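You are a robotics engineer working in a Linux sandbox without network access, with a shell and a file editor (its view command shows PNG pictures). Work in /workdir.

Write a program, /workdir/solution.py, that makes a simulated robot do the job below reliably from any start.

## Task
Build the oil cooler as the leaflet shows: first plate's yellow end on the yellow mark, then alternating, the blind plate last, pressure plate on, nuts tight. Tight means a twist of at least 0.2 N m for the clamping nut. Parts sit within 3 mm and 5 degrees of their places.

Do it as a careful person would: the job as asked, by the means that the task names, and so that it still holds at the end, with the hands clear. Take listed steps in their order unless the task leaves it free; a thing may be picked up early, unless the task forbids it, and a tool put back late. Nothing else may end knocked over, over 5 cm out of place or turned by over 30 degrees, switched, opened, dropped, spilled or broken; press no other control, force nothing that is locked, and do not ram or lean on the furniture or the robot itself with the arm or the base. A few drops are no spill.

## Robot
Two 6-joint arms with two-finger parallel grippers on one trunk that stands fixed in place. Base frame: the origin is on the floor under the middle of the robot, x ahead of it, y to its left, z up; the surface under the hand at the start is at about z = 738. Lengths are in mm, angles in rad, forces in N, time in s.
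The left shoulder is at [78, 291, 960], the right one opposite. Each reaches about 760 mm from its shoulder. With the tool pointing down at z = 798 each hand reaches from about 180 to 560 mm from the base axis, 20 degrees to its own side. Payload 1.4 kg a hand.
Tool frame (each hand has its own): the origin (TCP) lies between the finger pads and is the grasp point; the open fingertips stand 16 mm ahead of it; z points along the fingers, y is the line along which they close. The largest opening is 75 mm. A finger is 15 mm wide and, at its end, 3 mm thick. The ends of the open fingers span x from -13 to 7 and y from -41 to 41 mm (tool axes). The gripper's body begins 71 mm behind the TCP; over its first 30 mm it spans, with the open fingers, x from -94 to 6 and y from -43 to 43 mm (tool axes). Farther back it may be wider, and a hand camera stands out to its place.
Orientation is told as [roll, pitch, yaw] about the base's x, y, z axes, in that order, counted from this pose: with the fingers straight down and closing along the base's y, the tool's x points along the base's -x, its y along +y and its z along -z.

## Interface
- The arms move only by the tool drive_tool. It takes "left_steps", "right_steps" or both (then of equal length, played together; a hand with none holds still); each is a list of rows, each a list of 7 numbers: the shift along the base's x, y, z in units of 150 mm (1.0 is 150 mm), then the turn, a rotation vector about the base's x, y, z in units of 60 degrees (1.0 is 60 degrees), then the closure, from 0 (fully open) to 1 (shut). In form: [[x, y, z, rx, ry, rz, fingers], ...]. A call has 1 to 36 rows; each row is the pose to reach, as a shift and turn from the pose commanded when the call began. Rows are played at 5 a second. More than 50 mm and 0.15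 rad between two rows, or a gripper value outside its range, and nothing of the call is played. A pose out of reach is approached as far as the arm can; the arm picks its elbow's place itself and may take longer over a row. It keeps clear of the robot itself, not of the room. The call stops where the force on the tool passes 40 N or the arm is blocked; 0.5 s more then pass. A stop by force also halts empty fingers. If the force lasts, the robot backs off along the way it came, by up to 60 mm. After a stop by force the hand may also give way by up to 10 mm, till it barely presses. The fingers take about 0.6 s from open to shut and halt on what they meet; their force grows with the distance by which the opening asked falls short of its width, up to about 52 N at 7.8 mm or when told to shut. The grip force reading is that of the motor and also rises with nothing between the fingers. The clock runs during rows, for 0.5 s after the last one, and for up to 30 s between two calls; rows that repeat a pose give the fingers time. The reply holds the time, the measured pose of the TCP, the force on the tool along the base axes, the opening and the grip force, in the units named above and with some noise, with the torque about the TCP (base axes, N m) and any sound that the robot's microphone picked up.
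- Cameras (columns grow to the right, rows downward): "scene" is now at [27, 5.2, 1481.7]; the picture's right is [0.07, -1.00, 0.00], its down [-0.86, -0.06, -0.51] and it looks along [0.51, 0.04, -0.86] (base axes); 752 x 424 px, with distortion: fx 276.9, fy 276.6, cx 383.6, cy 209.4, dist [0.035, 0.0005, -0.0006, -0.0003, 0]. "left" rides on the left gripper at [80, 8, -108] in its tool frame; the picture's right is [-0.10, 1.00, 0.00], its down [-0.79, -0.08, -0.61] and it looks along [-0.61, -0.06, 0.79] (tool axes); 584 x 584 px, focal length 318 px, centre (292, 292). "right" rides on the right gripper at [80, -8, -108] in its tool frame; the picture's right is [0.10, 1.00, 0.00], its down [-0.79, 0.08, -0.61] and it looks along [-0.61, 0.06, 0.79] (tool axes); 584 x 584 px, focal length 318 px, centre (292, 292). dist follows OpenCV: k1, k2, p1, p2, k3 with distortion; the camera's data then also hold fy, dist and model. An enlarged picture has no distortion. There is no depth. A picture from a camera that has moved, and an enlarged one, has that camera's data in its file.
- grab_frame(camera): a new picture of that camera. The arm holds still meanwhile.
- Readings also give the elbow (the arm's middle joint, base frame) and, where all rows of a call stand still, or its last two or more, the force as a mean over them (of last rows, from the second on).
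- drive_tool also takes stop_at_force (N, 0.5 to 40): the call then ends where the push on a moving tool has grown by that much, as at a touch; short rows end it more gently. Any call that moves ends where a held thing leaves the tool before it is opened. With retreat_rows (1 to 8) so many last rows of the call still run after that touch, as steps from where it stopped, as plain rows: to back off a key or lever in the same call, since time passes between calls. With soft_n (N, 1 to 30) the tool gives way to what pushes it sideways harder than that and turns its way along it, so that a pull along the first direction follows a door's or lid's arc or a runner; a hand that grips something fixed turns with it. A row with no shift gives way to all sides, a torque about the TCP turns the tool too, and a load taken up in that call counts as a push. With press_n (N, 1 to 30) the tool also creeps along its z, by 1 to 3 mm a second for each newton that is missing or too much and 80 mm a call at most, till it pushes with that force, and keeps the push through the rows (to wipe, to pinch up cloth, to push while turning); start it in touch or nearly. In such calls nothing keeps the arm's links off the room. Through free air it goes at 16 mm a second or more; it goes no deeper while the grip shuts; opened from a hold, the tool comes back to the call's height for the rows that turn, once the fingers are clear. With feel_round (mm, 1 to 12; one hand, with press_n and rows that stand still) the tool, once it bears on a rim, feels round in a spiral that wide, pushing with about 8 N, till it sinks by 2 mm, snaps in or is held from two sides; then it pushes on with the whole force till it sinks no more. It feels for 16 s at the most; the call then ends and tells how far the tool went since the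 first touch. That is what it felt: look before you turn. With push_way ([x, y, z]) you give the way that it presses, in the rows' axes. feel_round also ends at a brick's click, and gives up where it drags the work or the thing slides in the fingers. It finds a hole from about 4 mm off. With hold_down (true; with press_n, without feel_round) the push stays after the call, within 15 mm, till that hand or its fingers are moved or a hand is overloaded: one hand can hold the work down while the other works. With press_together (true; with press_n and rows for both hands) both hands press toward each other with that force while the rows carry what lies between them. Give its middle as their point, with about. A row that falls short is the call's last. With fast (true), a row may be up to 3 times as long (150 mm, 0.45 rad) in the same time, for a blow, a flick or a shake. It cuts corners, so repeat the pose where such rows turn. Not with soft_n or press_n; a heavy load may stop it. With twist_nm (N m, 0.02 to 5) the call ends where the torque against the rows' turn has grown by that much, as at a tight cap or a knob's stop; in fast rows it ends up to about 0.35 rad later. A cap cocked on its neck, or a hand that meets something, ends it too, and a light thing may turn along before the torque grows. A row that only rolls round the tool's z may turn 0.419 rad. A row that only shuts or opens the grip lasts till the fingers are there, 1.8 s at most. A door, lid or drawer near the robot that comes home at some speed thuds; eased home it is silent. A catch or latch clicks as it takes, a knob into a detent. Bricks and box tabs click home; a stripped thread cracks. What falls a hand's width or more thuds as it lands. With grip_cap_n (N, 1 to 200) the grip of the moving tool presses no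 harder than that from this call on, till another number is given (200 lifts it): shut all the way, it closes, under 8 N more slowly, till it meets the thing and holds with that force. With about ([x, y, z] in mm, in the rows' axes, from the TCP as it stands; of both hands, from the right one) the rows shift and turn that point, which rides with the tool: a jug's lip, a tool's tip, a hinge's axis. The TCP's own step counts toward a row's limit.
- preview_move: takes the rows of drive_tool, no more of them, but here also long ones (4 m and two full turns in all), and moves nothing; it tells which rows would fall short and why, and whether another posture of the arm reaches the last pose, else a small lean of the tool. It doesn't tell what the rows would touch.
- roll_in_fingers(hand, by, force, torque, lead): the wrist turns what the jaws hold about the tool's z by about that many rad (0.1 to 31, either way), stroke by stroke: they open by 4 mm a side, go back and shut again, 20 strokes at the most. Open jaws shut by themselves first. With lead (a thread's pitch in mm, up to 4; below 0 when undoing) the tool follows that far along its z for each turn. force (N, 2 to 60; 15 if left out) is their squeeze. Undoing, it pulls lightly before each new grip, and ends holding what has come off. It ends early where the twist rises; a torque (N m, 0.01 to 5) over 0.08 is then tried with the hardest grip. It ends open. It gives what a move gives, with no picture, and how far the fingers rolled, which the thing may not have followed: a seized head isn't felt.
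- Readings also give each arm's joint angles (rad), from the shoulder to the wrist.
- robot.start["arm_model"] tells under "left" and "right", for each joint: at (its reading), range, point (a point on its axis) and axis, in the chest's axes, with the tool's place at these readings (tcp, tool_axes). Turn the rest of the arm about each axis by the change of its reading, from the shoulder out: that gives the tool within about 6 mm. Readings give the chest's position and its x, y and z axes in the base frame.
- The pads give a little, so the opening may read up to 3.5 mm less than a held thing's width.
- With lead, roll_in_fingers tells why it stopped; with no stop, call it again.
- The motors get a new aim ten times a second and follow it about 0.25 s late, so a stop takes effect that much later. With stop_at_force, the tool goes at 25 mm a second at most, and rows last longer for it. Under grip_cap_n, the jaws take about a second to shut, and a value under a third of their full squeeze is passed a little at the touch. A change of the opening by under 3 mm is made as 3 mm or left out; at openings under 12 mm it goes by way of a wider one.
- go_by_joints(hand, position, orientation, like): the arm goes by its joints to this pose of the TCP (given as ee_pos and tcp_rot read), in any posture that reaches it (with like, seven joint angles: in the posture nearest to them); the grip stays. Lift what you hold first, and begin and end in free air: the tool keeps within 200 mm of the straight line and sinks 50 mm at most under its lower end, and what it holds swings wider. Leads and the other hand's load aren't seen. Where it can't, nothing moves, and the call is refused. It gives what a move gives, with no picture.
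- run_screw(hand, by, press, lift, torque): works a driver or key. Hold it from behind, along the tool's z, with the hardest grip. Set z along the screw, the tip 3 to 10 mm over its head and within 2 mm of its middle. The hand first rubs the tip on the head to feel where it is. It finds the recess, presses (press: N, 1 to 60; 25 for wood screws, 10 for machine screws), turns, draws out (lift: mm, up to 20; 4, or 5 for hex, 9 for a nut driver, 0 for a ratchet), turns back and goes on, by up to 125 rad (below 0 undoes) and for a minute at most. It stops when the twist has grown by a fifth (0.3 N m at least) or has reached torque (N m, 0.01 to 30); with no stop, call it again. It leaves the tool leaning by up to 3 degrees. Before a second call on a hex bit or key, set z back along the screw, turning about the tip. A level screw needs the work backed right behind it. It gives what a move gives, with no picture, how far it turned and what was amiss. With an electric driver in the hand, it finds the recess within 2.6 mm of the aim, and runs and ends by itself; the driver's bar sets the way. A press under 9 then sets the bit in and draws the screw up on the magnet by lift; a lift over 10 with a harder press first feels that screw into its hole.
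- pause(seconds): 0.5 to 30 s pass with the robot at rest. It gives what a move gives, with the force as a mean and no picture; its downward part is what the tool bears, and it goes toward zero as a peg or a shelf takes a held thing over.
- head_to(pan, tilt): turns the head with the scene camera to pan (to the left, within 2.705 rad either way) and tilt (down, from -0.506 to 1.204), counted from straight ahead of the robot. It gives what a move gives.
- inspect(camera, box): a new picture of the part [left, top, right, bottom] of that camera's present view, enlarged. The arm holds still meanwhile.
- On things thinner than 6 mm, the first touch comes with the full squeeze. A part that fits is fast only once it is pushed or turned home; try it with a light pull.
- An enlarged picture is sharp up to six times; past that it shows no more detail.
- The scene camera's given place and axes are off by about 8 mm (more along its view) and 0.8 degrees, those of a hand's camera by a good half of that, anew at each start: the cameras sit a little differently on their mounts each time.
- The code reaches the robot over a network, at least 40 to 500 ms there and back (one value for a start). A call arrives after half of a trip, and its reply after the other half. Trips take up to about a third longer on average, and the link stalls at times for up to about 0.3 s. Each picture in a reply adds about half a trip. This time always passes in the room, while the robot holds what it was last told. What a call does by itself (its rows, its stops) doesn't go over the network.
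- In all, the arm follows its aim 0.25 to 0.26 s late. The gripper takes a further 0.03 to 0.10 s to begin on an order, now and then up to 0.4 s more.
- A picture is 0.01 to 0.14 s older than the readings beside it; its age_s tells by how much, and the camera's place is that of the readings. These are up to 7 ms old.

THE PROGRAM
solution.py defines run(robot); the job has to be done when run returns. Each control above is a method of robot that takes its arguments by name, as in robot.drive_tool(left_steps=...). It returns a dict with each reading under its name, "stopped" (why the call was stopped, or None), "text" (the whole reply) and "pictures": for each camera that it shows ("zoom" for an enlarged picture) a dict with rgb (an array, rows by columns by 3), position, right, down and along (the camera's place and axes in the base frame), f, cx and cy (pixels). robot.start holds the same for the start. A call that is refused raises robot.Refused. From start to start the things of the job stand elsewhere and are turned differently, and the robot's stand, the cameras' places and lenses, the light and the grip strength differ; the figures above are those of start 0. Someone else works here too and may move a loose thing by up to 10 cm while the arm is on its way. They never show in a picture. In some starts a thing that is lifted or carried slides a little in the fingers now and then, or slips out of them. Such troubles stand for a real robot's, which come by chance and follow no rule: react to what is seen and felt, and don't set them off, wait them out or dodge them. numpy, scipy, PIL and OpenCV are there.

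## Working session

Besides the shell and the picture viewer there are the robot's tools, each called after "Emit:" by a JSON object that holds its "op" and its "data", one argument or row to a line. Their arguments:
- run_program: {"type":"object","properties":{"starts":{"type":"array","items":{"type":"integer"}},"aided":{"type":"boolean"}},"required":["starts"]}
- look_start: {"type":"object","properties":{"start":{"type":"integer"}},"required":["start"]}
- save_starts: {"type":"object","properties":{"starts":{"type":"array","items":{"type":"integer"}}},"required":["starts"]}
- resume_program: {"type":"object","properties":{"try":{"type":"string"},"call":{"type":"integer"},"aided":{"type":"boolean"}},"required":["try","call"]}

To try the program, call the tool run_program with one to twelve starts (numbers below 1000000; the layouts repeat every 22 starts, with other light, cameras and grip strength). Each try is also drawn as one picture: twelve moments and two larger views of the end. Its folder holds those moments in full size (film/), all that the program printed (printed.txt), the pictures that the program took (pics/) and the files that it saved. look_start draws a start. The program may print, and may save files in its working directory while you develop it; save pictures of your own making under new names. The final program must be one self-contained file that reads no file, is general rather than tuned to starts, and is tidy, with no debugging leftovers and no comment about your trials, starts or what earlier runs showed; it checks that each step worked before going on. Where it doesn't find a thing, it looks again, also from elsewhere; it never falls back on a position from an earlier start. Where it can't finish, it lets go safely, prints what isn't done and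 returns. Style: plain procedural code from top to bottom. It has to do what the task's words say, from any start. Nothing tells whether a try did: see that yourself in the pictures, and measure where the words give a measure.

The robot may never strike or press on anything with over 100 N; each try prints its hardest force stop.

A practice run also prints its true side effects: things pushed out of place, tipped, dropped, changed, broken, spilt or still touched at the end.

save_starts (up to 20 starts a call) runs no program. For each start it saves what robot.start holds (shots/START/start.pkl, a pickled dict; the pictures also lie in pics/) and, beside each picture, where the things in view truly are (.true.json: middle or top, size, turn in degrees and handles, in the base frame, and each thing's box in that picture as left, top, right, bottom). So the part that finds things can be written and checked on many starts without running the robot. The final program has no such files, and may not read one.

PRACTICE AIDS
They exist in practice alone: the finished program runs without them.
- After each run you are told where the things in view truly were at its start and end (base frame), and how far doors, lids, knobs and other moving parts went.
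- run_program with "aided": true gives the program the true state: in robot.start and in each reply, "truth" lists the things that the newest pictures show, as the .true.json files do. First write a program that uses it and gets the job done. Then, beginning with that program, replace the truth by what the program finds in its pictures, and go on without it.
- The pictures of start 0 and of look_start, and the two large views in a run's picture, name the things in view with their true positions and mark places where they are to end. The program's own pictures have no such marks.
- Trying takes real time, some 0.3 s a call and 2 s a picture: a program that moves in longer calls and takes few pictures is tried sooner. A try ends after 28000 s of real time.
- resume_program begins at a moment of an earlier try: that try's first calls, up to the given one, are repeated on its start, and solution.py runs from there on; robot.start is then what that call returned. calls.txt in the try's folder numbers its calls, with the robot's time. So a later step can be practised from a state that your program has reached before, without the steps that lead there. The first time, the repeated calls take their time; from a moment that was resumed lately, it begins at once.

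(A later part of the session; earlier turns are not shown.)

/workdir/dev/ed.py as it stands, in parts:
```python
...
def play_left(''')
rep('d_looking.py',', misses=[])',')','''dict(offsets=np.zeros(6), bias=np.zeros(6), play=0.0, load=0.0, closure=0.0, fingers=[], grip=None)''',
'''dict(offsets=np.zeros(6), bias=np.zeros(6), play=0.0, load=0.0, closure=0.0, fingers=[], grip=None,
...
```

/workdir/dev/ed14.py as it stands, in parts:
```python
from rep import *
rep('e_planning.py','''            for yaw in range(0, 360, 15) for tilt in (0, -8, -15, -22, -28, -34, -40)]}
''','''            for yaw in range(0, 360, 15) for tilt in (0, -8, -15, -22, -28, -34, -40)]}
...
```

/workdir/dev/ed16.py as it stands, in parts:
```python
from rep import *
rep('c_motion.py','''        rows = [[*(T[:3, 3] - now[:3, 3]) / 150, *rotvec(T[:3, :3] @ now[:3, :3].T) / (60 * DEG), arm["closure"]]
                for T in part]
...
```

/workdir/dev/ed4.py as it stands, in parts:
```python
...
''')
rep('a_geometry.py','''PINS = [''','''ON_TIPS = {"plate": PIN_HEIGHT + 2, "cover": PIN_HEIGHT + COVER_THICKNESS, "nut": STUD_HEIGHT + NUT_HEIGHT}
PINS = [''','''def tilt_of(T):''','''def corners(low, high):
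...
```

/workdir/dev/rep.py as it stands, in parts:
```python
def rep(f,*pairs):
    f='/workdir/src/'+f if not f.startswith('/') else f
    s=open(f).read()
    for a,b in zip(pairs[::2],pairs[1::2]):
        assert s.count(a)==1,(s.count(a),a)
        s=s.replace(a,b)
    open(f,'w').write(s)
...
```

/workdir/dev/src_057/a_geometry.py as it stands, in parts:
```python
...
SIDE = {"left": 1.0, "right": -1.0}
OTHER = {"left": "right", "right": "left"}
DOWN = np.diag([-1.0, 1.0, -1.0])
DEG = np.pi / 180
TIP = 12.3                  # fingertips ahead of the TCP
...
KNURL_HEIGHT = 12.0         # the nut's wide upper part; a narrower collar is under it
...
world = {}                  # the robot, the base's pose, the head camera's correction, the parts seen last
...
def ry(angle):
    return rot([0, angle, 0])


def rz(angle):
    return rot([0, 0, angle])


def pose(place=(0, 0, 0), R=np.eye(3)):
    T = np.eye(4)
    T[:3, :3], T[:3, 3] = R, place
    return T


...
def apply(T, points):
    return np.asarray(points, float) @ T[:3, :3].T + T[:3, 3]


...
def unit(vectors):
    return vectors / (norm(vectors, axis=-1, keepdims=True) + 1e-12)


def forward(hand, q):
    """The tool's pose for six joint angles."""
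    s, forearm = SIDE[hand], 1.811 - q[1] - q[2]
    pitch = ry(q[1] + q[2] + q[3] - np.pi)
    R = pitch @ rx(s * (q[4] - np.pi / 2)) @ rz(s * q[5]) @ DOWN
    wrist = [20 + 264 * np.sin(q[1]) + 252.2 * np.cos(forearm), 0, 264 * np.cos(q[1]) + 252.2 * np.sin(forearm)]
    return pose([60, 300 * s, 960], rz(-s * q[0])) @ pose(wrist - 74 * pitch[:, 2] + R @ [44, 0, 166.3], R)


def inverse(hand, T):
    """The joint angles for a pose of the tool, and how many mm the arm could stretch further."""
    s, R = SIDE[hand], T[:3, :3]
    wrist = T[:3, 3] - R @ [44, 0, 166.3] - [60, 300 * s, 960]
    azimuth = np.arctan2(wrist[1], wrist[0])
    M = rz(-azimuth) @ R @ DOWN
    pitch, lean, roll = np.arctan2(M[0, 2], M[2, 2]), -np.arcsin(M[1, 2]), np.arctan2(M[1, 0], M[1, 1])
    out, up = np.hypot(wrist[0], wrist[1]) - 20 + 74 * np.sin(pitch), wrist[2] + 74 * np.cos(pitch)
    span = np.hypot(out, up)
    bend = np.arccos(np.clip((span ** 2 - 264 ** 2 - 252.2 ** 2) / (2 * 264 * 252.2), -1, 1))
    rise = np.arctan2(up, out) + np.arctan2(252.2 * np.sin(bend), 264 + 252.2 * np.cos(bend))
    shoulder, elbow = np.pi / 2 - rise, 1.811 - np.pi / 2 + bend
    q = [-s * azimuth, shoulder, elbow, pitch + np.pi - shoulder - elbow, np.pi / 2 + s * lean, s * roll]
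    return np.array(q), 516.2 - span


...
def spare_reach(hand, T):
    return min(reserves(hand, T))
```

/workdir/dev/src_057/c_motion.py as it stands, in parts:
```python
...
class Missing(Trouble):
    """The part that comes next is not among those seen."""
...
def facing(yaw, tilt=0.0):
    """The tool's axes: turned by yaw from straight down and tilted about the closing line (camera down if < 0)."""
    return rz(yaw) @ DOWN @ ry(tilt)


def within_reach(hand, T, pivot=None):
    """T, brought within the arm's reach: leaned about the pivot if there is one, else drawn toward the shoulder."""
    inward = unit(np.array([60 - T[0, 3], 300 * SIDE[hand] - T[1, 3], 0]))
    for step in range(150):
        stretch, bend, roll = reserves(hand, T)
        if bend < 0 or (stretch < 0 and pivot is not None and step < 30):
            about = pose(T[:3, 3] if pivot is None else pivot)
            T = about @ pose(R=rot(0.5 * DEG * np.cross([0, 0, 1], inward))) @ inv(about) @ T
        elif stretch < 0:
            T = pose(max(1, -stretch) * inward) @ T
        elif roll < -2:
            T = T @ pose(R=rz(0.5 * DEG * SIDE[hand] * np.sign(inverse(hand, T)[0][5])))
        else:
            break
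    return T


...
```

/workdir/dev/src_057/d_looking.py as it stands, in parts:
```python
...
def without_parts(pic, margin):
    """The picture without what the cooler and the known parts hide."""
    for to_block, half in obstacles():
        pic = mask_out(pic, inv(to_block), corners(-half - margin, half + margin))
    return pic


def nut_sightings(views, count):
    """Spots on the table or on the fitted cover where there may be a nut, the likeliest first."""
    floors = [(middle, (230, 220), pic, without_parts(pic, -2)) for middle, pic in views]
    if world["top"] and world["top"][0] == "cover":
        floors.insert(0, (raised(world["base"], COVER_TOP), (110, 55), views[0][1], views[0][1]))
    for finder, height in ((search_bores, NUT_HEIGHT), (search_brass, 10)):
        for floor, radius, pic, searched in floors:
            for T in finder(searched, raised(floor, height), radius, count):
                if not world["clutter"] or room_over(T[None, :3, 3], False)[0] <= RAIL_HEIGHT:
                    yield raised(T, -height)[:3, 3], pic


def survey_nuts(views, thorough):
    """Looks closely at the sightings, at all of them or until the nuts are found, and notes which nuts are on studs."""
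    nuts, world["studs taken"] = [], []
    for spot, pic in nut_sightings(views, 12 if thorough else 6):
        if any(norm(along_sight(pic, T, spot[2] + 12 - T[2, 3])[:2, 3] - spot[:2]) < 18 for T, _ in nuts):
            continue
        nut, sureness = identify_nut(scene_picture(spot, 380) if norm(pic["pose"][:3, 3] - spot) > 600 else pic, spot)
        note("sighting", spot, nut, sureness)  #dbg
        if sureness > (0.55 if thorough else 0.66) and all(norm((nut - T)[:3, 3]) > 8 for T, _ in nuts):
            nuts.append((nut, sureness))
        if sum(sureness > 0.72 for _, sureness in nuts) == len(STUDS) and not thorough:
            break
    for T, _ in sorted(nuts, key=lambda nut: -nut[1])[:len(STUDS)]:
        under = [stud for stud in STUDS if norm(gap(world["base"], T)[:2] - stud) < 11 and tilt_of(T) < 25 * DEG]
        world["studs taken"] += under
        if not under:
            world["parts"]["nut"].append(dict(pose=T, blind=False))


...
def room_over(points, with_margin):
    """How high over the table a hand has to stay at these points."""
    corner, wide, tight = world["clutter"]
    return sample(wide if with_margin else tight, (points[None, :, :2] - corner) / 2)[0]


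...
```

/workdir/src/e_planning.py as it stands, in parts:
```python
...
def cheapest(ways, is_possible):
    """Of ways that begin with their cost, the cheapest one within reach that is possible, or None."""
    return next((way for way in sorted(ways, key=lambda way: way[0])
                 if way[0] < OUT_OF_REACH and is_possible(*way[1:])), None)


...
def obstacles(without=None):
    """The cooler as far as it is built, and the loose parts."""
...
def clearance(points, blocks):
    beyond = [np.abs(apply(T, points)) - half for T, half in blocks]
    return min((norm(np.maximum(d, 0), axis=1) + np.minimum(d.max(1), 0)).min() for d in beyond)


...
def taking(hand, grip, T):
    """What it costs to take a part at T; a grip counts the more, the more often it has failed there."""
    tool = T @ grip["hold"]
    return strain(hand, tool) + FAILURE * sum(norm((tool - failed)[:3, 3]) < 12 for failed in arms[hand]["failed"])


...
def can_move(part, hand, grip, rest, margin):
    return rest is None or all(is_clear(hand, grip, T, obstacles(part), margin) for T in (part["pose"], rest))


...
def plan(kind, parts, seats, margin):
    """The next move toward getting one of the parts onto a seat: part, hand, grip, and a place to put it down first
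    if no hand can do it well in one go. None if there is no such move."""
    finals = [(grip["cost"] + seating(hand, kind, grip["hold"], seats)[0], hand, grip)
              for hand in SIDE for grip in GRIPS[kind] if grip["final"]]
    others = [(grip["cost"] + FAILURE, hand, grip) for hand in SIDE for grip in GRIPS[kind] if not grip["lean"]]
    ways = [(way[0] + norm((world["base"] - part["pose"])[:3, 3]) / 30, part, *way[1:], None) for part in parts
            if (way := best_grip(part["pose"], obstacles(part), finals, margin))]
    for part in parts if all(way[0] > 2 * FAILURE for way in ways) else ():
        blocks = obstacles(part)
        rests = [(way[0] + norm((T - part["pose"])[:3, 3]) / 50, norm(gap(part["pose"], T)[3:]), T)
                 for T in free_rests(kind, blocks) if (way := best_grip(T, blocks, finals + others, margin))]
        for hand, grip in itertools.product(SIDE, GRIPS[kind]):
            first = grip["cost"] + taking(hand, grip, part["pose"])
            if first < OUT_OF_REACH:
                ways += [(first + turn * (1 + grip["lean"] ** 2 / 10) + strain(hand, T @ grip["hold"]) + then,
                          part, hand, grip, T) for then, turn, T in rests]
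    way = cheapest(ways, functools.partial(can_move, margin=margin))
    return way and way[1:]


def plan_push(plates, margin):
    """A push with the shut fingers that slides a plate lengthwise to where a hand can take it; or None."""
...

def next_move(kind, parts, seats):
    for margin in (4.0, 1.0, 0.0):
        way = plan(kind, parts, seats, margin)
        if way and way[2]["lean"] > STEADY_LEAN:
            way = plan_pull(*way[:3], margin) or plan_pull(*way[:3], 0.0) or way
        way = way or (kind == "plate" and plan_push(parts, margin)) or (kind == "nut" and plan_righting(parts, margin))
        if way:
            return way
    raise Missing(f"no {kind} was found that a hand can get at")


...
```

Emit:
{"op": "run_program", "data": {
  "starts": [612,613,614,615,616,617,618,619,620,621,622,623]
}}

```text
start 612: the program ran to its end; ended at 1609 s after 1032 calls; force stops 0; side effects: none; picture: runs/057_start612/film.png
truly, at the start (base frame, mm): channel plate middle [398.0, 329.0, 763.0], turned -89.0 degrees; channel plate middle [486.0, 331.0, 763.0], turned -89.0 degrees; channel plate middle [574.0, 333.0, 763.0], turned -89.0 degrees; channel plate middle [662.0, 335.0, 763.0], turned -89.0 degrees; channel plate middle [372.0, -127.0, 763.0], turned -99.0 degrees; channel plate middle [459.0, -140.0, 763.0], turned -99.0 degrees; channel plate middle [546.0, -153.0, 763.0], turned -99.0 degrees; channel plate middle [633.0, -166.0, 763.0], turned -99.0 degrees; blind plate middle [657.0, 114.0, 763.0], turned -98.0 degrees; pressure plate middle [411.0, 101.0, 764.0], turned -87.0 degrees; clamping nut middle [383.0, 485.0, 755.0], turned -74.0 degrees; clamping nut middle [516.0, 467.0, 755.0], turned 13.0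 degrees; clamping nut middle [385.0, -294.0, 755.0], turned -126.0 degrees; clamping nut middle [533.0, -304.0, 755.0], turned -110.0 degrees; drive shaft middle [458.0, -435.0, 833.0], turned -93.0 degrees; distance tube middle [461.0, -377.0, 829.0], turned -93.0 degrees
truly, at the end (base frame, mm): channel plate middle [542.0, 99.0, 805.0], turned 87.0 degrees; channel plate middle [542.0, 99.0, 801.0], turned -93.0 degrees; channel plate middle [542.0, 99.0, 809.0], turned -93.0 degrees; pressure plate middle [541.0, 98.0, 852.0], turned -93.0 degrees; clamping nut middle [581.0, 149.0, 851.0], turned -151.0 degrees; clamping nut middle [576.0, 45.0, 851.0], turned -46.0 degrees; clamping nut middle [502.0, 48.0, 851.0], turned -113.0 degrees; clamping nut middle [507.0, 152.0, 851.0], turned -118.0 degrees; filter candle middle [423.0, -573.0, 818.0], turned -93.0 degrees; retaining cap middle [357.0, -518.0, 754.0], turned -93.0 degrees; bronze bush middle [344.0, -648.0, 761.0], turned -93.0 degrees; filter candle middle [420.0, -629.0, 818.0], turned -93.0 degrees; distance tube middle [455.0, -493.0, 829.0], turned -93.0 degrees; drive shaft middle [458.0, -435.0, 833.0], turned -93.0 degrees; filter candle middle [479.0, -576.0, 818.0], turned -93.0 degrees; filter candle middle [476.0, -632.0, 818.0], turned -93.0 degrees

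start 613: the program ran to its end; ended at 1694 s after 981 calls; force stops 0; side effects: none; picture: runs/057_start613/film.png
truly, at the start (base frame, mm): channel plate middle [410.0, 390.0, 761.0], turned -100.0 degrees; channel plate middle [497.0, 375.0, 761.0], turned -100.0 degrees; channel plate middle [584.0, 360.0, 761.0], turned -100.0 degrees; channel plate middle [671.0, 346.0, 761.0], turned -100.0 degrees; channel plate middle [338.0, -91.0, 761.0], turned -98.0 degrees; channel plate middle [425.0, -103.0, 761.0], turned -98.0 degrees; channel plate middle [513.0, -115.0, 761.0], turned -98.0 degrees; channel plate middle [600.0, -126.0, 761.0], turned -98.0 degrees; blind plate middle [646.0, 139.0, 761.0], turned -96.0 degrees; pressure plate middle [387.0, 136.0, 762.0], turned -102.0 degrees; clamping nut middle [535.0, 505.0, 753.0], turned -28.0 degrees; clamping nut middle [346.0, -263.0, 753.0], turned -65.0 degrees; clamping nut middle [522.0, -263.0, 753.0], turned -109.0 degrees; distance tube middle [404.0, -478.0, 827.0], turned -96.0 degrees; drive shaft middle [410.0, -420.0, 831.0], turned -96.0 degrees; distance tube middle [416.0, -363.0, 827.0], turned -96.0 degrees
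truly, at the end (base frame, mm): channel plate middle [525.0, 107.0, 803.0], turned 84.0 degrees; channel plate middle [526.0, 108.0, 799.0], turned -96.0 degrees; pressure plate middle [526.0, 107.0, 849.0], turned -96.0 degrees; clamping nut middle [556.0, 52.0, 848.0], turned -97.0 degrees; clamping nut middle [568.0, 155.0, 848.0], turned -150.0 degrees; clamping nut middle [494.0, 163.0, 848.0], turned -83.0 degrees; clamping nut middle [483.0, 60.0, 848.0], turned -133.0 degrees; filter candle middle [367.0, -556.0, 816.0], turned -96.0 degrees; filter candle middle [361.0, -612.0, 816.0], turned -96.0 degrees; bronze bush middle [284.0, -626.0, 759.0], turned -96.0 degrees; retaining cap middle [304.0, -497.0, 752.0], turned -96.0 degrees; distance tube middle [404.0, -478.0, 827.0], turned -96.0 degrees; filter candle middle [423.0, -563.0, 816.0], turned -96.0 degrees; filter candle middle [417.0, -618.0, 816.0], turned -96.0 degrees; drive shaft middle [410.0, -420.0, 831.0], turned -96.0 degrees; candle holder middle [392.0, -587.0, 757.0], turned -96.0 degrees

start 614: the program ran to its end; ended at 2888 s after 1213 calls; force stops 0; side effects: none; picture: runs/057_start614/film.png
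truly, at the start (base frame, mm): channel plate middle [377.0, 380.0, 753.0], turned -94.0 degrees; channel plate middle [465.0, 374.0, 753.0], turned -94.0 degrees; channel plate middle [552.0, 368.0, 753.0], turned -94.0 degrees; channel plate middle [640.0, 363.0, 753.0], turned -94.0 degrees; channel plate middle [368.0, -147.0, 753.0], turned -86.0 degrees; channel plate middle [456.0, -142.0, 753.0], turned -86.0 degrees; channel plate middle [544.0, -136.0, 753.0], turned -86.0 degrees; channel plate middle [632.0, -130.0, 753.0], turned -86.0 degrees; blind plate middle [662.0, 154.0, 753.0], turned -93.0 degrees; pressure plate middle [402.0, 114.0, 754.0], turned -94.0 degrees; clamping nut middle [420.0, 511.0, 745.0], turned 106.0 degrees; clamping nut middle [685.0, 500.0, 745.0], turned -85.0 degrees; clamping nut middle [459.0, -277.0, 745.0], turned -59.0 degrees; clamping nut middle [581.0, -279.0, 745.0], turned -121.0 degrees; drive shaft middle [470.0, -421.0, 824.0], turned -91.0 degrees; distance tube middle [471.0, -363.0, 819.0], turned -91.0 degrees
truly, at the end (base frame, mm): channel plate middle [534.0, 116.0, 803.0], turned 89.0 degrees; channel plate middle [533.0, 116.0, 791.0], turned -91.0 degrees; channel plate middle [534.0, 115.0, 795.0], turned 89.0 degrees; channel plate middle [533.0, 116.0, 799.0], turned -91.0 degrees; channel plate middle [533.0, 115.0, 807.0], turned -91.0 degrees; pressure plate middle [533.0, 116.0, 842.0], turned -91.0 degrees; clamping nut middle [570.0, 63.0, 841.0], turned 164.0 degrees; clamping nut middle [754.0, 443.0, 745.0], turned -82.0 degrees; clamping nut middle [571.0, 167.0, 841.0], turned 2.0 degrees; clamping nut middle [497.0, 168.0, 841.0], turned 76.0 degrees; retaining cap middle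 [372.0, -508.0, 745.0], turned -91.0 degrees; filter candle middle [440.0, -560.0, 809.0], turned -91.0 degrees; bronze bush middle [364.0, -638.0, 752.0], turned -91.0 degrees; filter candle middle [440.0, -616.0, 809.0], turned -91.0 degrees; distance tube middle [469.0, -479.0, 819.0], turned -91.0 degrees; drive shaft middle [470.0, -421.0, 824.0], turned -91.0 degrees
Looking again: the left arm was stopped: stopped in row 4 (left hand): the held thing left the tool; the commanded pose is now the measured one.
Looking again: the nut is not where it was.
Looking again: no nut was found that a hand can get at.
Looking again: no nut was found that a hand can get at.
Looking again: no nut was found that a hand can get at.
Looking again: no nut was found that a hand can get at.
Looking again: no nut was found that a hand can get at.
Looking again: no nut was found that a hand can get at.
Looking again: no nut was found that a hand can get at.
Looking again: no nut was found that a hand can get at.
Looking again: no nut was found that a hand can get at.
Stopped: the step failed ten times. Not done: nut 4, tightening the nuts.

start 615: the program ran to its end; ended at 1549 s after 1015 calls; force stops 0; side effects: none; picture: runs/057_start615/film.png
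truly, at the start (base frame, mm): channel plate middle [381.0, 310.0, 749.0], turned -90.0 degrees; channel plate middle [469.0, 310.0, 749.0], turned -90.0 degrees; channel plate middle [557.0, 310.0, 749.0], turned -90.0 degrees; channel plate middle [645.0, 310.0, 749.0], turned -90.0 degrees; channel plate middle [378.0, -191.0, 749.0], turned -79.0 degrees; channel plate middle [465.0, -175.0, 749.0], turned -79.0 degrees; channel plate middle [551.0, -159.0, 749.0], turned -79.0 degrees; channel plate middle [638.0, -143.0, 749.0], turned -79.0 degrees; blind plate middle [631.0, 89.0, 749.0], turned -87.0 degrees; pressure plate middle [395.0, 70.0, 750.0], turned -91.0 degrees; clamping nut middle [419.0, 443.0, 741.0], turned 45.0 degrees; clamping nut middle [553.0, 471.0, 741.0], turned -109.0 degrees; clamping nut middle [521.0, -335.0, 741.0], turned -77.0 degrees; plate rest middle [508.0, -167.0, 740.0], turned -79.0 degrees; distance tube middle [469.0, -397.0, 815.0], turned -89.0 degrees; drive shaft middle [471.0, -455.0, 819.0], turned -89.0 degrees
truly, at the end (base frame, mm): channel plate middle [518.0, 83.0, 787.0], turned -89.0 degrees; channel plate middle [518.0, 82.0, 791.0], turned 91.0 degrees; pressure plate middle [517.0, 82.0, 837.0], turned -89.0 degrees; clamping nut middle [555.0, 32.0, 836.0], turned -22.0 degrees; clamping nut middle [553.0, 135.0, 836.0], turned -165.0 degrees; clamping nut middle [481.0, 30.0, 836.0], turned -152.0 degrees; clamping nut middle [479.0, 134.0, 836.0], turned -79.0 degrees; retaining cap middle [375.0, -545.0, 740.0], turned -89.0 degrees; filter candle middle [445.0, -596.0, 804.0], turned -89.0 degrees; distance tube middle [472.0, -513.0, 815.0], turned -89.0 degrees; bronze bush middle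 [372.0, -675.0, 747.0], turned -89.0 degrees; filter candle middle [446.0, -652.0, 804.0], turned -89.0 degrees; drive shaft middle [471.0, -455.0, 819.0], turned -89.0 degrees; distance tube middle [469.0, -397.0, 815.0], turned -89.0 degrees; filter candle middle [501.0, -595.0, 804.0], turned -89.0 degrees; shaft holder middle [471.0, -455.0, 761.0], turned -89.0 degrees
Looking again: the nut is not where it was.

start 616: the program ran to its end; ended at 1434 s after 949 calls; force stops 0; side effects: none; picture: runs/057_start616/film.png
truly, at the start (base frame, mm): channel plate middle [369.0, 332.0, 753.0], turned -91.0 degrees; channel plate middle [457.0, 331.0, 753.0], turned -91.0 degrees; channel plate middle [545.0, 330.0, 753.0], turned -91.0 degrees; channel plate middle [633.0, 328.0, 753.0], turned -91.0 degrees; channel plate middle [344.0, -184.0, 753.0], turned -87.0 degrees; channel plate middle [432.0, -180.0, 753.0], turned -87.0 degrees; channel plate middle [519.0, -176.0, 753.0], turned -87.0 degrees; channel plate middle [607.0, -172.0, 753.0], turned -87.0 degrees; blind plate middle [615.0, 84.0, 753.0], turned -89.0 degrees; pressure plate middle [360.0, 57.0, 754.0], turned -89.0 degrees; clamping nut middle [455.0, 468.0, 745.0], turned -85.0 degrees; clamping nut middle [505.0, 474.0, 745.0], turned -92.0 degrees; clamping nut middle [509.0, -356.0, 745.0], turned -89.0 degrees; clamping nut middle [584.0, -313.0, 745.0], turned -110.0 degrees; plate rest middle [476.0, -178.0, 744.0], turned -87.0 degrees; distance tube middle [452.0, -403.0, 820.0], turned -90.0 degrees
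truly, at the end (base frame, mm): channel plate middle [507.0, 76.0, 799.0], turned -90.0 degrees; channel plate middle [506.0, 77.0, 791.0], turned -90.0 degrees; channel plate middle [506.0, 76.0, 795.0], turned 90.0 degrees; channel plate middle [507.0, 77.0, 807.0], turned -90.0 degrees; channel plate middle [507.0, 78.0, 811.0], turned 90.0 degrees; channel plate middle [506.0, 78.0, 803.0], turned 90.0 degrees; pressure plate middle [507.0, 76.0, 842.0], turned -90.0 degrees; clamping nut middle [544.0, 25.0, 841.0], turned -173.0 degrees; clamping nut middle [543.0, 129.0, 841.0], turned -153.0 degrees; clamping nut middle [470.0, 25.0, 841.0], turned -73.0 degrees; clamping nut middle [469.0, 129.0, 841.0], turned -127.0 degrees; retaining cap middle [356.0, -549.0, 745.0], turned -90.0 degrees; filter candle middle [426.0, -601.0, 809.0], turned -90.0 degrees; distance tube middle [453.0, -519.0, 820.0], turned -90.0 degrees; filter candle middle [426.0, -657.0, 809.0], turned -90.0 degrees; drive shaft middle [453.0, -461.0, 824.0], turned -90.0 degrees
Looking again: the nut is not where it was.

start 617: the program ran to its end; ended at 1716 s after 982 calls; force stops 0; side effects: none; picture: runs/057_start617/film.png
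truly, at the start (base frame, mm): channel plate middle [407.0, 267.0, 760.0], turned -94.0 degrees; channel plate middle [495.0, 260.0, 760.0], turned -94.0 degrees; channel plate middle [583.0, 253.0, 760.0], turned -94.0 degrees; channel plate middle [670.0, 246.0, 760.0], turned -94.0 degrees; channel plate middle [364.0, -229.0, 760.0], turned -91.0 degrees; channel plate middle [452.0, -231.0, 760.0], turned -91.0 degrees; channel plate middle [540.0, -233.0, 760.0], turned -91.0 degrees; channel plate middle [628.0, -235.0, 760.0], turned -91.0 degrees; blind plate middle [652.0, -27.0, 760.0], turned -94.0 degrees; pressure plate middle [403.0, 3.0, 761.0], turned -86.0 degrees; clamping nut middle [429.0, 442.0, 752.0], turned 93.0 degrees; clamping nut middle [613.0, 384.0, 752.0], turned -79.0 degrees; clamping nut middle [425.0, -384.0, 752.0], turned -110.0 degrees; clamping nut middle [527.0, -369.0, 752.0], turned -82.0 degrees; plate rest middle [496.0, -232.0, 751.0], turned -91.0 degrees; distance tube middle [459.0, -458.0, 826.0], turned -92.0 degrees
truly, at the end (base frame, mm): channel plate middle [535.0, 17.0, 802.0], turned 88.0 degrees; channel plate middle [534.0, 17.0, 798.0], turned -92.0 degrees; channel plate middle [535.0, 18.0, 814.0], turned -92.0 degrees; channel plate middle [535.0, 18.0, 818.0], turned 88.0 degrees; channel plate middle [534.0, 18.0, 810.0], turned 88.0 degrees; channel plate middle [535.0, 19.0, 806.0], turned -92.0 degrees; channel plate middle [536.0, 19.0, 822.0], turned -92.0 degrees; pressure plate middle [534.0, 18.0, 849.0], turned -92.0 degrees; clamping nut middle [500.0, 72.0, 848.0], turned -14.0 degrees; clamping nut middle [574.0, 69.0, 848.0], turned -146.0 degrees; clamping nut middle [496.0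, -32.0, 848.0], turned -146.0 degrees; clamping nut middle [570.0, -35.0, 848.0], turned -76.0 degrees; retaining cap middle [357.0, -600.0, 752.0], turned -92.0 degrees; distance tube middle [455.0, -574.0, 826.0], turned -92.0 degrees; drive shaft middle [457.0, -516.0, 831.0], turned -92.0 degrees; filter candle middle [424.0, -655.0, 816.0], turned -92.0 degrees

start 618: the program ran to its end; ended at 1921 s after 1031 calls; force stops 0; side effects: none; picture: runs/057_start618/film.png
truly, at the start (base frame, mm): channel plate middle [374.0, 324.0, 760.0], turned -88.0 degrees; channel plate middle [462.0, 327.0, 760.0], turned -88.0 degrees; channel plate middle [550.0, 330.0, 760.0], turned -88.0 degrees; channel plate middle [638.0, 332.0, 760.0], turned -88.0 degrees; channel plate middle [393.0, -157.0, 760.0], turned -80.0 degrees; channel plate middle [480.0, -141.0, 760.0], turned -80.0 degrees; channel plate middle [566.0, -125.0, 760.0], turned -80.0 degrees; channel plate middle [653.0, -109.0, 760.0], turned -80.0 degrees; blind plate middle [647.0, 119.0, 760.0], turned -80.0 degrees; pressure plate middle [376.0, 81.0, 761.0], turned -85.0 degrees; clamping nut middle [433.0, 477.0, 752.0], turned 38.0 degrees; clamping nut middle [494.0, 499.0, 752.0], turned -89.0 degrees; clamping nut middle [414.0, -295.0, 752.0], turned -110.0 degrees; clamping nut middle [525.0, -319.0, 752.0], turned -86.0 degrees; distance tube middle [518.0, -377.0, 826.0], turned -85.0 degrees; drive shaft middle [523.0, -435.0, 831.0], turned -85.0 degrees
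truly, at the end (base frame, mm): channel plate middle [532.0, 105.0, 806.0], turned -85.0 degrees; channel plate middle [532.0, 104.0, 802.0], turned 95.0 degrees; channel plate middle [532.0, 104.0, 798.0], turned -85.0 degrees; pressure plate middle [533.0, 104.0, 849.0], turned -85.0 degrees; clamping nut middle [574.0, 56.0, 848.0], turned -29.0 degrees; clamping nut middle [565.0, 160.0, 848.0], turned -153.0 degrees; clamping nut middle [491.0, 153.0, 848.0], turned -72.0 degrees; clamping nut middle [500.0, 50.0, 848.0], turned -31.0 degrees; retaining cap middle [435.0, -532.0, 752.0], turned -85.0 degrees; bronze bush middle [440.0, -662.0, 759.0], turned -85.0 degrees; filter candle middle [508.0, -577.0, 816.0], turned -85.0 degrees; distance tube middle [529.0, -493.0, 826.0], turned -85.0 degrees; filter candle middle [513.0, -633.0, 816.0], turned -85.0 degrees; drive shaft middle [523.0, -435.0, 831.0], turned -85.0 degrees; distance tube middle [518.0, -377.0, 826.0], turned -85.0 degrees; filter candle middle [564.0, -572.0, 816.0], turned -85.0 degrees

start 619: the program ran to its end; ended at 1457 s after 932 calls; force stops 0; side effects: none; picture: runs/057_start619/film.png
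truly, at the start (base frame, mm): channel plate middle [303.0, 372.0, 755.0], turned -85.0 degrees; channel plate middle [391.0, 380.0, 755.0], turned -85.0 degrees; channel plate middle [479.0, 387.0, 755.0], turned -85.0 degrees; channel plate middle [567.0, 394.0, 755.0], turned -85.0 degrees; channel plate middle [354.0, -138.0, 755.0], turned -85.0 degrees; channel plate middle [442.0, -130.0, 755.0], turned -85.0 degrees; channel plate middle [529.0, -122.0, 755.0], turned -85.0 degrees; channel plate middle [617.0, -114.0, 755.0], turned -85.0 degrees; blind plate middle [592.0, 168.0, 755.0], turned -84.0 degrees; pressure plate middle [340.0, 140.0, 756.0], turned -86.0 degrees; clamping nut middle [390.0, 506.0, 747.0], turned -86.0 degrees; clamping nut middle [531.0, 533.0, 747.0], turned -83.0 degrees; clamping nut middle [551.0, -292.0, 747.0], turned -116.0 degrees; clamping nut middle [648.0, -261.0, 747.0], turned -104.0 degrees; drive shaft middle [494.0, -407.0, 825.0], turned -84.0 degrees; distance tube middle [487.0, -349.0, 821.0], turned -84.0 degrees
truly, at the end (base frame, mm): channel plate middle [491.0, 132.0, 797.0], turned 96.0 degrees; channel plate middle [490.0, 132.0, 793.0], turned -84.0 degrees; pressure plate middle [492.0, 133.0, 843.0], turned -84.0 degrees; clamping nut middle [534.0, 86.0, 842.0], turned -161.0 degrees; clamping nut middle [522.0, 189.0, 842.0], turned -148.0 degrees; clamping nut middle [460.0, 78.0, 842.0], turned -161.0 degrees; clamping nut middle [449.0, 181.0, 842.0], turned -121.0 degrees; retaining cap middle [407.0, -505.0, 746.0], turned -84.0 degrees; bronze bush middle [415.0, -635.0, 753.0], turned -84.0 degrees; filter candle middle [481.0, -549.0, 810.0], turned -84.0 degrees; filter candle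 middle [487.0, -604.0, 810.0], turned -84.0 degrees; distance tube middle [500.0, -464.0, 821.0], turned -84.0 degrees; drive shaft middle [494.0, -407.0, 825.0], turned -84.0 degrees; plate rest middle [435.0, 383.0, 746.0], turned -85.0 degrees; distance tube middle [487.0, -349.0, 821.0], turned -84.0 degrees; filter candle middle [537.0, -543.0, 810.0], turned -84.0 degrees

start 620: the program ran to its end; ended at 1640 s after 1012 calls; force stops 0; side effects: none; picture: runs/057_start620/film.png
truly, at the start (base frame, mm): channel plate middle [379.0, 280.0, 752.0], turned -94.0 degrees; channel plate middle [467.0, 274.0, 752.0], turned -94.0 degrees; channel plate middle [555.0, 268.0, 752.0], turned -94.0 degrees; channel plate middle [642.0, 262.0, 752.0], turned -94.0 degrees; channel plate middle [371.0, -210.0, 752.0], turned -93.0 degrees; channel plate middle [458.0, -214.0, 752.0], turned -93.0 degrees; channel plate middle [546.0, -219.0, 752.0], turned -93.0 degrees; channel plate middle [634.0, -224.0, 752.0], turned -93.0 degrees; blind plate middle [625.0, 6.0, 752.0], turned -94.0 degrees; pressure plate middle [380.0, 27.0, 753.0], turned -93.0 degrees; clamping nut middle [503.0, 405.0, 744.0], turned -104.0 degrees; clamping nut middle [571.0, 408.0, 744.0], turned -92.0 degrees; clamping nut middle [447.0, -345.0, 744.0], turned -145.0 degrees; clamping nut middle [519.0, -411.0, 744.0], turned -67.0 degrees; distance tube middle [436.0, -455.0, 818.0], turned -93.0 degrees; drive shaft middle [433.0, -513.0, 822.0], turned -93.0 degrees
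truly, at the end (base frame, mm): channel plate middle [516.0, 21.0, 798.0], turned -93.0 degrees; channel plate middle [517.0, 20.0, 790.0], turned -93.0 degrees; channel plate middle [517.0, 20.0, 794.0], turned 87.0 degrees; channel plate middle [517.0, 20.0, 810.0], turned 87.0 degrees; channel plate middle [517.0, 22.0, 802.0], turned 87.0 degrees; channel plate middle [516.0, 22.0, 806.0], turned -93.0 degrees; channel plate middle [517.0, 21.0, 814.0], turned -93.0 degrees; pressure plate middle [516.0, 20.0, 841.0], turned -93.0 degrees; clamping nut middle [556.0, 71.0, 840.0], turned 172.0 degrees; clamping nut middle [482.0, 75.0, 840.0], turned 150.0 degrees; clamping nut middle [551.0, -33.0, 840.0], turned -147.0 degrees; clamping nut middle [477.0, -29.0, 840.0], turned -94.0 degrees; retaining cap middle [332.0, -596.0, 743.0], turned -93.0 degrees; distance tube middle [430.0, -571.0, 818.0], turned -93.0 degrees; drive shaft middle [433.0, -513.0, 822.0], turned -93.0 degrees; filter candle middle [398.0, -651.0, 807.0], turned -93.0 degrees

start 621: the program ran to its end; ended at 1806 s after 1090 calls; force stops 0; side effects: none; picture: runs/057_start621/film.png
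truly, at the start (base frame, mm): channel plate middle [375.0, 261.0, 762.0], turned -90.0 degrees; channel plate middle [463.0, 261.0, 762.0], turned -90.0 degrees; channel plate middle [551.0, 261.0, 762.0], turned -90.0 degrees; channel plate middle [639.0, 261.0, 762.0], turned -90.0 degrees; channel plate middle [393.0, -241.0, 762.0], turned -84.0 degrees; channel plate middle [481.0, -231.0, 762.0], turned -84.0 degrees; channel plate middle [568.0, -222.0, 762.0], turned -84.0 degrees; channel plate middle [656.0, -212.0, 762.0], turned -84.0 degrees; blind plate middle [657.0, 43.0, 762.0], turned -92.0 degrees; pressure plate middle [410.0, -1.0, 763.0], turned -84.0 degrees; clamping nut middle [425.0, 398.0, 754.0], turned -89.0 degrees; clamping nut middle [535.0, 411.0, 754.0], turned -70.0 degrees; clamping nut middle [453.0, -398.0, 754.0], turned 126.0 degrees; clamping nut middle [566.0, -414.0, 754.0], turned -78.0 degrees; plate rest middle [525.0, -226.0, 753.0], turned -84.0 degrees; plate rest middle [507.0, 261.0, 753.0], turned -90.0 degrees
truly, at the end (base frame, mm): channel plate middle [534.0, 15.0, 808.0], turned -86.0 degrees; channel plate middle [535.0, 15.0, 804.0], turned 94.0 degrees; channel plate middle [535.0, 15.0, 800.0], turned -86.0 degrees; channel plate middle [535.0, 15.0, 824.0], turned -86.0 degrees; channel plate middle [534.0, 16.0, 820.0], turned 94.0 degrees; channel plate middle [535.0, 16.0, 812.0], turned 94.0 degrees; channel plate middle [534.0, 16.0, 816.0], turned -86.0 degrees; pressure plate middle [534.0, 15.0, 851.0], turned -86.0 degrees; clamping nut middle [568.0, 70.0, 850.0], turned -161.0 degrees; clamping nut middle [574.0, -34.0, 850.0], turned -139.0 degrees; clamping nut middle [494.0, 65.0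, 850.0], turned 110.0 degrees; clamping nut middle [500.0, -38.0, 850.0], turned -76.0 degrees; retaining cap middle [420.0, -618.0, 754.0], turned -86.0 degrees; distance tube middle [508.0, -466.0, 829.0], turned -86.0 degrees; drive shaft middle [512.0, -524.0, 833.0], turned -86.0 degrees; distance tube middle [515.0, -582.0, 829.0], turned -86.0 degrees

start 622: the program ran to its end; ended at 1906 s after 1275 calls; force stops 0; side effects: none; picture: runs/057_start622/film.png
truly, at the start (base frame, mm): channel plate middle [356.0, 295.0, 756.0], turned -87.0 degrees; channel plate middle [444.0, 300.0, 756.0], turned -87.0 degrees; channel plate middle [532.0, 304.0, 756.0], turned -87.0 degrees; channel plate middle [620.0, 309.0, 756.0], turned -87.0 degrees; channel plate middle [388.0, -201.0, 756.0], turned -82.0 degrees; channel plate middle [475.0, -189.0, 756.0], turned -82.0 degrees; channel plate middle [562.0, -178.0, 756.0], turned -82.0 degrees; channel plate middle [649.0, -166.0, 756.0], turned -82.0 degrees; blind plate middle [647.0, 70.0, 756.0], turned -96.0 degrees; pressure plate middle [381.0, 42.0, 757.0], turned -86.0 degrees; clamping nut middle [409.0, 437.0, 748.0], turned -80.0 degrees; clamping nut middle [525.0, 436.0, 748.0], turned -77.0 degrees; clamping nut middle [491.0, -353.0, 748.0], turned -70.0 degrees; clamping nut middle [631.0, -357.0, 748.0], turned -163.0 degrees; distance tube middle [489.0, -435.0, 823.0], turned -88.0 degrees; drive shaft middle [491.0, -493.0, 827.0], turned -88.0 degrees
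truly, at the end (base frame, mm): channel plate middle [533.0, 45.0, 802.0], turned -88.0 degrees; channel plate middle [533.0, 45.0, 798.0], turned 92.0 degrees; channel plate middle [531.0, 45.0, 794.0], turned -88.0 degrees; channel plate middle [531.0, 46.0, 818.0], turned -88.0 degrees; channel plate middle [533.0, 45.0, 810.0], turned -88.0 degrees; channel plate middle [532.0, 45.0, 806.0], turned 92.0 degrees; channel plate middle [532.0, 45.0, 814.0], turned 92.0 degrees; pressure plate middle [531.0, 45.0, 845.0], turned -88.0 degrees; clamping nut middle [567.0, 99.0, 844.0], turned -137.0 degrees; clamping nut middle [496.0, -8.0, 844.0], turned 132.0 degrees; clamping nut middle [570.0, -5.0, 844.0], turned -62.0 degrees; clamping nut middle [493.0, 96.0, 844.0], turned 178.0 degrees; retaining cap middle [397.0, -584.0, 748.0], turned -88.0 degrees; filter candle middle [467.0, -634.0, 812.0], turned -88.0 degrees; distance tube middle [493.0, -551.0, 823.0], turned -88.0 degrees; drive shaft middle [491.0, -493.0, 827.0], turned -88.0 degrees
Looking again: the fingers did not get down beside the nut.
Looking again: the left arm was stopped: stopped in row 3 (left hand): the held thing left the tool; the commanded pose is now the measured one.

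start 623: the program ran to its end; ended at 1922 s after 1143 calls; force stops 0; side effects: none; picture: runs/057_start623/film.png
truly, at the start (base frame, mm): channel plate middle [370.0, 253.0, 747.0], turned -87.0 degrees; channel plate middle [458.0, 258.0, 747.0], turned -87.0 degrees; channel plate middle [546.0, 263.0, 747.0], turned -87.0 degrees; channel plate middle [634.0, 268.0, 747.0], turned -87.0 degrees; channel plate middle [420.0, -246.0, 747.0], turned -86.0 degrees; channel plate middle [507.0, -239.0, 747.0], turned -86.0 degrees; channel plate middle [595.0, -233.0, 747.0], turned -86.0 degrees; channel plate middle [683.0, -226.0, 747.0], turned -86.0 degrees; blind plate middle [658.0, 39.0, 747.0], turned -96.0 degrees; pressure plate middle [405.0, 13.0, 748.0], turned -85.0 degrees; clamping nut middle [343.0, 383.0, 739.0], turned -111.0 degrees; clamping nut middle [511.0, 400.0, 739.0], turned -83.0 degrees; clamping nut middle [410.0, -378.0, 739.0], turned -118.0 degrees; clamping nut middle [465.0, -396.0, 739.0], turned -114.0 degrees; distance tube middle [507.0, -479.0, 813.0], turned -87.0 degrees; drive shaft middle [510.0, -537.0, 818.0], turned -87.0 degrees
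truly, at the end (base frame, mm): channel plate middle [537.0, 2.0, 801.0], turned -87.0 degrees; channel plate middle [537.0, 3.0, 793.0], turned -87.0 degrees; channel plate middle [537.0, 2.0, 785.0], turned -87.0 degrees; channel plate middle [537.0, 3.0, 809.0], turned -87.0 degrees; channel plate middle [538.0, 3.0, 797.0], turned 93.0 degrees; channel plate middle [537.0, 2.0, 789.0], turned 94.0 degrees; channel plate middle [538.0, 2.0, 805.0], turned 93.0 degrees; pressure plate middle [537.0, 2.0, 836.0], turned -87.0 degrees; clamping nut middle [497.0, 52.0, 835.0], turned 120.0 degrees; clamping nut middle [571.0, 56.0, 835.0], turned -147.0 degrees; clamping nut middle [577.0, -47.0, 835.0], turned -78.0 degrees; clamping nut middle [503.0, -51.0, 835.0], turned -145.0 degrees; retaining cap middle [418.0, -630.0, 739.0], turned -87.0 degrees; distance tube middle [507.0, -479.0, 813.0], turned -87.0 degrees; drive shaft middle [510.0, -537.0, 818.0], turned -87.0 degrees; distance tube middle [513.0, -595.0, 813.0], turned -87.0 degrees
Looking again: the left arm was stopped: stopped in row 11 (left hand): the held thing left the tool; the commanded pose is now the measured one.
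Looking again: the fingers did not get down beside the plate.
```

```bash
cd /workdir/dev; python - <<'E'
from rep import *
rep('a_geometry.py','''OTHER = {"left": "right", "right": "left"}
''','''OTHER = {"left": "right", "right": "left"}
SHOULDER = {hand: np.array([60, 300 * s, 960]) for hand, s in SIDE.items()}
''','pose([60, 300 * s, 960], rz(-s * q[0]))','pose(SHOULDER[hand], rz(-s * q[0]))',
'R @ [44, 0, 166.3] - [60, 300 * s, 960]','R @ [44, 0, 166.3] - SHOULDER[hand]')
rep('c_motion.py','''def within_reach(hand, T, pivot=None):''','''def toward_shoulder(hand, T):
    return unit((SHOULDER[hand] - T[:3, 3]) * [1, 1, 0])


def within_reach(hand, T, pivot=None):''',
'unit(np.array([60 - T[0, 3], 300 * SIDE[hand] - T[1, 3], 0]))','toward_shoulder(hand, T)')
rep('e_planning.py','''def next_move(kind, parts, seats):''','''def arm_is_clear(hand, tool):
    """Whether the stretched arm passes over all that stands between its wrist and its shoulder."""
    line = np.linspace(apply(tool, [-44, 0, -240]), SHOULDER[hand], 50)
    points = np.vstack([line + [0, aside, -45] for aside in range(-50, 51, 25)])
    return np.all(points[:, 2] > world["table"] + room_over(points, True)) and clearance(points, obstacles()) > 5


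def plan_raking(nuts):
    """A stroke that draws a far nut nearer, with the shut fingers slanting down over its far rim; or None."""
    def is_possible(nut, hand, grip, rest):
        return can_move(nut, hand, grip, rest, 4.0) and arm_is_clear(hand, nut["pose"] @ grip["hold"])

    ways = []
    for nut, hand, side, slant in itertools.product(nuts, SIDE, (1, -1), range(48, 64, 3)):
        T, inward = nut["pose"], toward_shoulder(hand, nut["pose"])
        R = rz(np.arctan2(inward[1], inward[0])) @ ry(slant * DEG) @ facing(side * np.pi / 2)
        tool = pose(apply(T, [0, 0, -KNURL_HEIGHT / 2]) - 21 * inward + [0, 0, 4] - R @ [-1, 0, TIP], R)
        grip = dict(hold=inv(T) @ tool, up=T[2, :3], width=0, opening=0, final=False)
        ways += [(taking(hand, grip, T) + slant / 3 - distance / 5, nut, hand, grip,
                  pose(distance * inward - [0, 0, 4]) @ T) for distance in (30, 55, 80) if spare_reach(hand, tool) > 0]
    way = cheapest(ways, is_possible)
    return way and way[1:]


def next_move(kind, parts, seats):''',
'''            return way
    raise Missing(''','''            return way
    if kind == "nut" and (way := plan_raking(parts)):
        return way
    raise Missing(''')
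rep('d_looking.py','''def nut_sightings(views, count):''','''def nut_sightings(views, thorough):''',
'''    floors = [(middle, (230, 220), pic, without_parts(pic, -2)) for middle, pic in views]''',
'''    count, radius = (12, (295, 260)) if thorough else (6, (230, 220))
    floors = [(middle, radius, pic, without_parts(pic, -2)) for middle, pic in views]''',
'nut_sightings(views, 12 if thorough else 6)','nut_sightings(views, thorough)')
E
sed -n '/^def from_above/,$p' ../src/b_vision.py
```

```text
def from_above(pic, T, half, scale):
    """The picture laid onto the plane z = 0 of T, rows along y and columns along x, and which of it is in view."""
    x, y = np.meshgrid(*[np.arange(-int(h / scale), int(h / scale) + 1) * scale for h in half])
    at = project(pic, T, np.dstack([x, y, 0 * x]))
    blur = 0.4 * scale * pic["f"] / norm(T[:3, 3] - pic["pose"][:3, 3])
    return sample(cv2.GaussianBlur(pic["image"], (0, 0), blur), at), sample(pic["free"], at)


def peaks(score, scale, count, apart):
    """The highest separate cells of a map from above, and their shifts from its middle."""
    score, found = score.astype(np.float32), []
    while len(found) < count and score.max() > 0:
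        row, col = np.unravel_index(score.argmax(), score.shape)
        found.append(((row, col), [(col - score.shape[1] // 2) * scale, (row - score.shape[0] // 2) * scale, 0]))
        cv2.circle(score, (int(col), int(row)), int(apart / scale), 0, -1)
    return found


def search(pic, model, T, radius, turns, count=1, scale=1.5):
    """The likeliest poses of a flat part in the plane of T, within radius (x, y) of it and at the given turns."""
    size = int(125 / scale)
    top, free = from_above(pic, T, np.add(radius, 125), scale)
    level = cv2.GaussianBlur(top.mean(2), (0, 0), 5) + 15
    gy, gx = np.gradient(cv2.GaussianBlur(top[..., 2] - top[..., 0], (0, 0), 0.7)) / level
    strength = np.hypot(gx, gy) + 0.1
    line = cv2.morphologyEx(top.max(2), cv2.MORPH_BLACKHAT, np.ones((5, 5))) / level
    line = line / (line + 0.3)
    maps = [cv2.GaussianBlur((m * free).astype(np.float32), (0, 0), 1.3)
            for m in (gx / strength, gy / strength, 2 * (line - cv2.GaussianBlur(line, (0, 0), 4)))]
    edges = model["edges"][model["edges"][:, 6] != ANY]
    sign = (edges[:, 6] == BLUE) * 1.0 - (edges[:, 6] == YELLOW)
    scores = []
    for turn in turns:
        points, way = edges[:, :3] @ rz(turn).T, edges[:, 3:6] @ rz(turn).T
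        cells = tuple(np.round(points[:, 1::-1] / scale).astype(int).T + size)
        total = 0
        for image, weight in zip(maps, (-way[:, 1] * sign, way[:, 0] * sign, edges[:, 6] == LINE)):
            if weight.any():
                stamp = np.zeros((2 * size + 1, 2 * size + 1), np.float32)
                np.add.at(stamp, cells, weight)
                total = total + cv2.matchTemplate(image, stamp, cv2.TM_CCORR)
        scores.append(total)
    which = np.argmax(scores, 0)
    return [T @ pose(shift, rz(turns[which[cell]])) for cell, shift in peaks(np.max(scores, 0), scale, count, 30)]


def search_bores(pic, T, radius, count):
    """Places in the plane of T where an even, brass-coloured ring surrounds a black hole."""
    top, free = from_above(pic, T, np.add(radius, 12), 1.0)
    distance = np.hypot(*np.mgrid[-12:13, -12:13])

    def mean(image, low, high):
        band = ((distance >= low) & (distance <= high)).astype(np.float32)
        return cv2.filter2D(image, -1, band / band.sum())

    ring = mean(top, 6.5, 10.5)
    spread = np.sqrt(np.maximum(mean(top ** 2, 6.5, 10.5) - ring ** 2, 0).sum(2))
    score = 0.7 - (mean(top[..., 0], 0, 2.5) + 1.5 * spread + 3) / (ring[..., 0] + 3)
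    score *= (ring[..., 2] < 0.75 * ring[..., 0]) & (mean(free.astype(np.float32), 0, 10.5) > 0.9)
    return [T @ pose(shift) for _, shift in peaks(score, 1.0, count, 20)]


def search_brass(pic, T, radius, count):
    """Places in the plane of T of patches as small as a nut that are more strongly coloured than the floor."""
    size = KNURL_RADIUS * pic["f"] / norm(T[:3, 3] - pic["pose"][:3, 3])
    red, _, blue = cv2.split(cv2.GaussianBlur(pic["image"], (0, 0), 0.1 * size))
    colour = (red - blue) / (red + blue + 10)
    floor, free = from_above(dict(pic, image=colour), T, radius, 1.0)
    level = float(np.percentile(floor[free == free.max()], 65)) - 0.03
    patches = cv2.morphologyEx(np.maximum(colour, level), cv2.MORPH_TOPHAT, np.ones((int(3 * size),) * 2))
    score, _ = from_above(dict(pic, image=cv2.GaussianBlur(patches, (0, 0), 0.55 * size)), T, radius, 1.0)
    summits = score == cv2.dilate(score, np.ones((9, 9)))
    return [T @ pose(shift) for _, shift in peaks((score - 0.045) * summits * free, 1.0, count, 15)]


def brass_within(pic, outlines):
    """How much more brassy the picture is just inside than just outside, along each of several like outlines."""
    rim = outlines[:, cv2.convexHull(np.float32(outlines[0]), returnPoints=False).ravel()]
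    inward = 0.12 * (rim.mean(1, keepdims=True) - rim)
    change = (sample(pic["traits"], rim + inward) - sample(pic["traits"], rim - inward))[..., 2:]
    return np.sum(change * unit(np.maximum(change.mean(1, keepdims=True), 0.01)), 2)


def find_nut(pic, around, radius):
    """A nut that lies as the pose `around` does, within a radius of it: its pose and the quality of the fit.

    Its outline has to follow edges and to enclose brass, since the glints on the knurl make stronger edges still."""
    if "traits" not in pic:
        logs = np.log(pic["image"] + 15)
        gy, gx = np.gradient(logs, axis=(0, 1))
        slopes = ((gx + 1j * gy) ** 2).sum(2) / ((gx ** 2 + gy ** 2).sum(2) + 0.01) * pic["free"]
        pic["traits"] = cv2.GaussianBlur(np.dstack([slopes.real, slopes.imag, -np.diff(logs)]), (0, 0), 1)
    edges, steps = nut_shape(pic, around)["edges"], np.arange(-radius, radius + 0.1, 0.8)
    shifts = np.array(list(itertools.product(steps, steps, (0,))))
    c, s = unit(project(pic, around, edges[:, :3] + edges[:, 3:6]) - project(pic, around, edges[:, :3])).T
    at = project(pic, pose(), apply(around, edges[:, :3]) + shifts[:, None])
    on = sample(pic["traits"], at)
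    aligned = on[..., 0] * (s * s - c * c) - on[..., 1] * 2 * c * s
    brassier = np.clip(brass_within(pic, at) / 0.25, -1, 1)
    T = pose(shifts[np.argmax(aligned.mean(1) + brassier.mean(1))]) @ around
    slack = [10, 10, 2] + [0.01] * 3 if abs(around[2, 2]) > 0.99 else [3] * 3 + [0.2] * 3
    for reaches in ((4, 3), (3, 2, 2)):
        T, quality = fit(pic, nut_shape(pic, T), T, slack, reaches)
    return T, quality


def nut_likeness(pic, T):
    """How much the thing at T looks like a nut: by the brass within its outline, or by its black bore."""
    edges = nut_shape(pic, T)["edges"]
    brassy = np.mean(brass_within(pic, project(pic, T, edges[None, :, :3])) > 0.03)
    bore = project(pic, T, edges[None, edges[:, 6] == DARK, :3])
    if not bore.size:
        return brassy ** 2
    hole, ring = [sample(pic["image"], size * bore + (1 - size) * bore.mean(1))[..., 0].mean() for size in (0.4, 1.6)]
    return max(brassy, 1 - (hole + 3) / (ring + 3))


def identify_nut(pic, spot):
    """The pose of a nut that rests in any way on a spot of the floor, and how sure it is that this is a nut."""
    best = None, -1.0
    for tilt in (180, 0, 90, 20, 160, 45, 135, 68, 112):
        for yaw in range(0, 360, 20 if tilt % 180 else 360):
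            T, quality = find_nut(pic, resting_nut(spot, rz(yaw * DEG) @ ry(tilt * DEG)), 12)
            best = max(best, (T, quality * nut_likeness(pic, T)), key=lambda nut: nut[1])
            if best[1] > 0.88:
                return best
    return best


def is_blind(pic, T):
    """Whether the plate at T lacks the ports that a channel plate has inside its gasket."""
    port, slack = shape([circle(0, 0, 0, 7.2, ANY, 24)]), (0.7, 0.7, 0.1, 0.001, 0.001, 0.001)
    return all(fit(pic, port, T @ pose([x, 14.5, 0]), slack, (3, 2, 2))[1] < 0.6 for x in (67, -67))


def find_lying(pic, kind, around, radius, turns, count):
    """Plates or covers near the plane of the pose `around`, as (pose, quality)."""
    model, found = SHAPES[kind], []
    for T in search(pic, model, around, radius, turns, count):
        guesses = [along_sight(pic, T, height) for height in (0, 4, -4, -14)]
        flat = best_fit(pic, model, guesses, (20, 20, 6, 0.008, 0.008, 0.1), (8, 5, 3, 2, 2))
        guesses = [flat[0]] + [T @ pose(R=ry(slope)) for slope in (0, 0.15, -0.15)] if flat[1] < 0.85 else []
        leaning = best_fit(pic, model, guesses, (20, 20, 15, 0.2, 0.2, 0.1), (12, 8, 8, 5, 3, 2, 2))
        found.append(leaning if leaning[1] > flat[1] + 0.07 else flat)
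    return found
```

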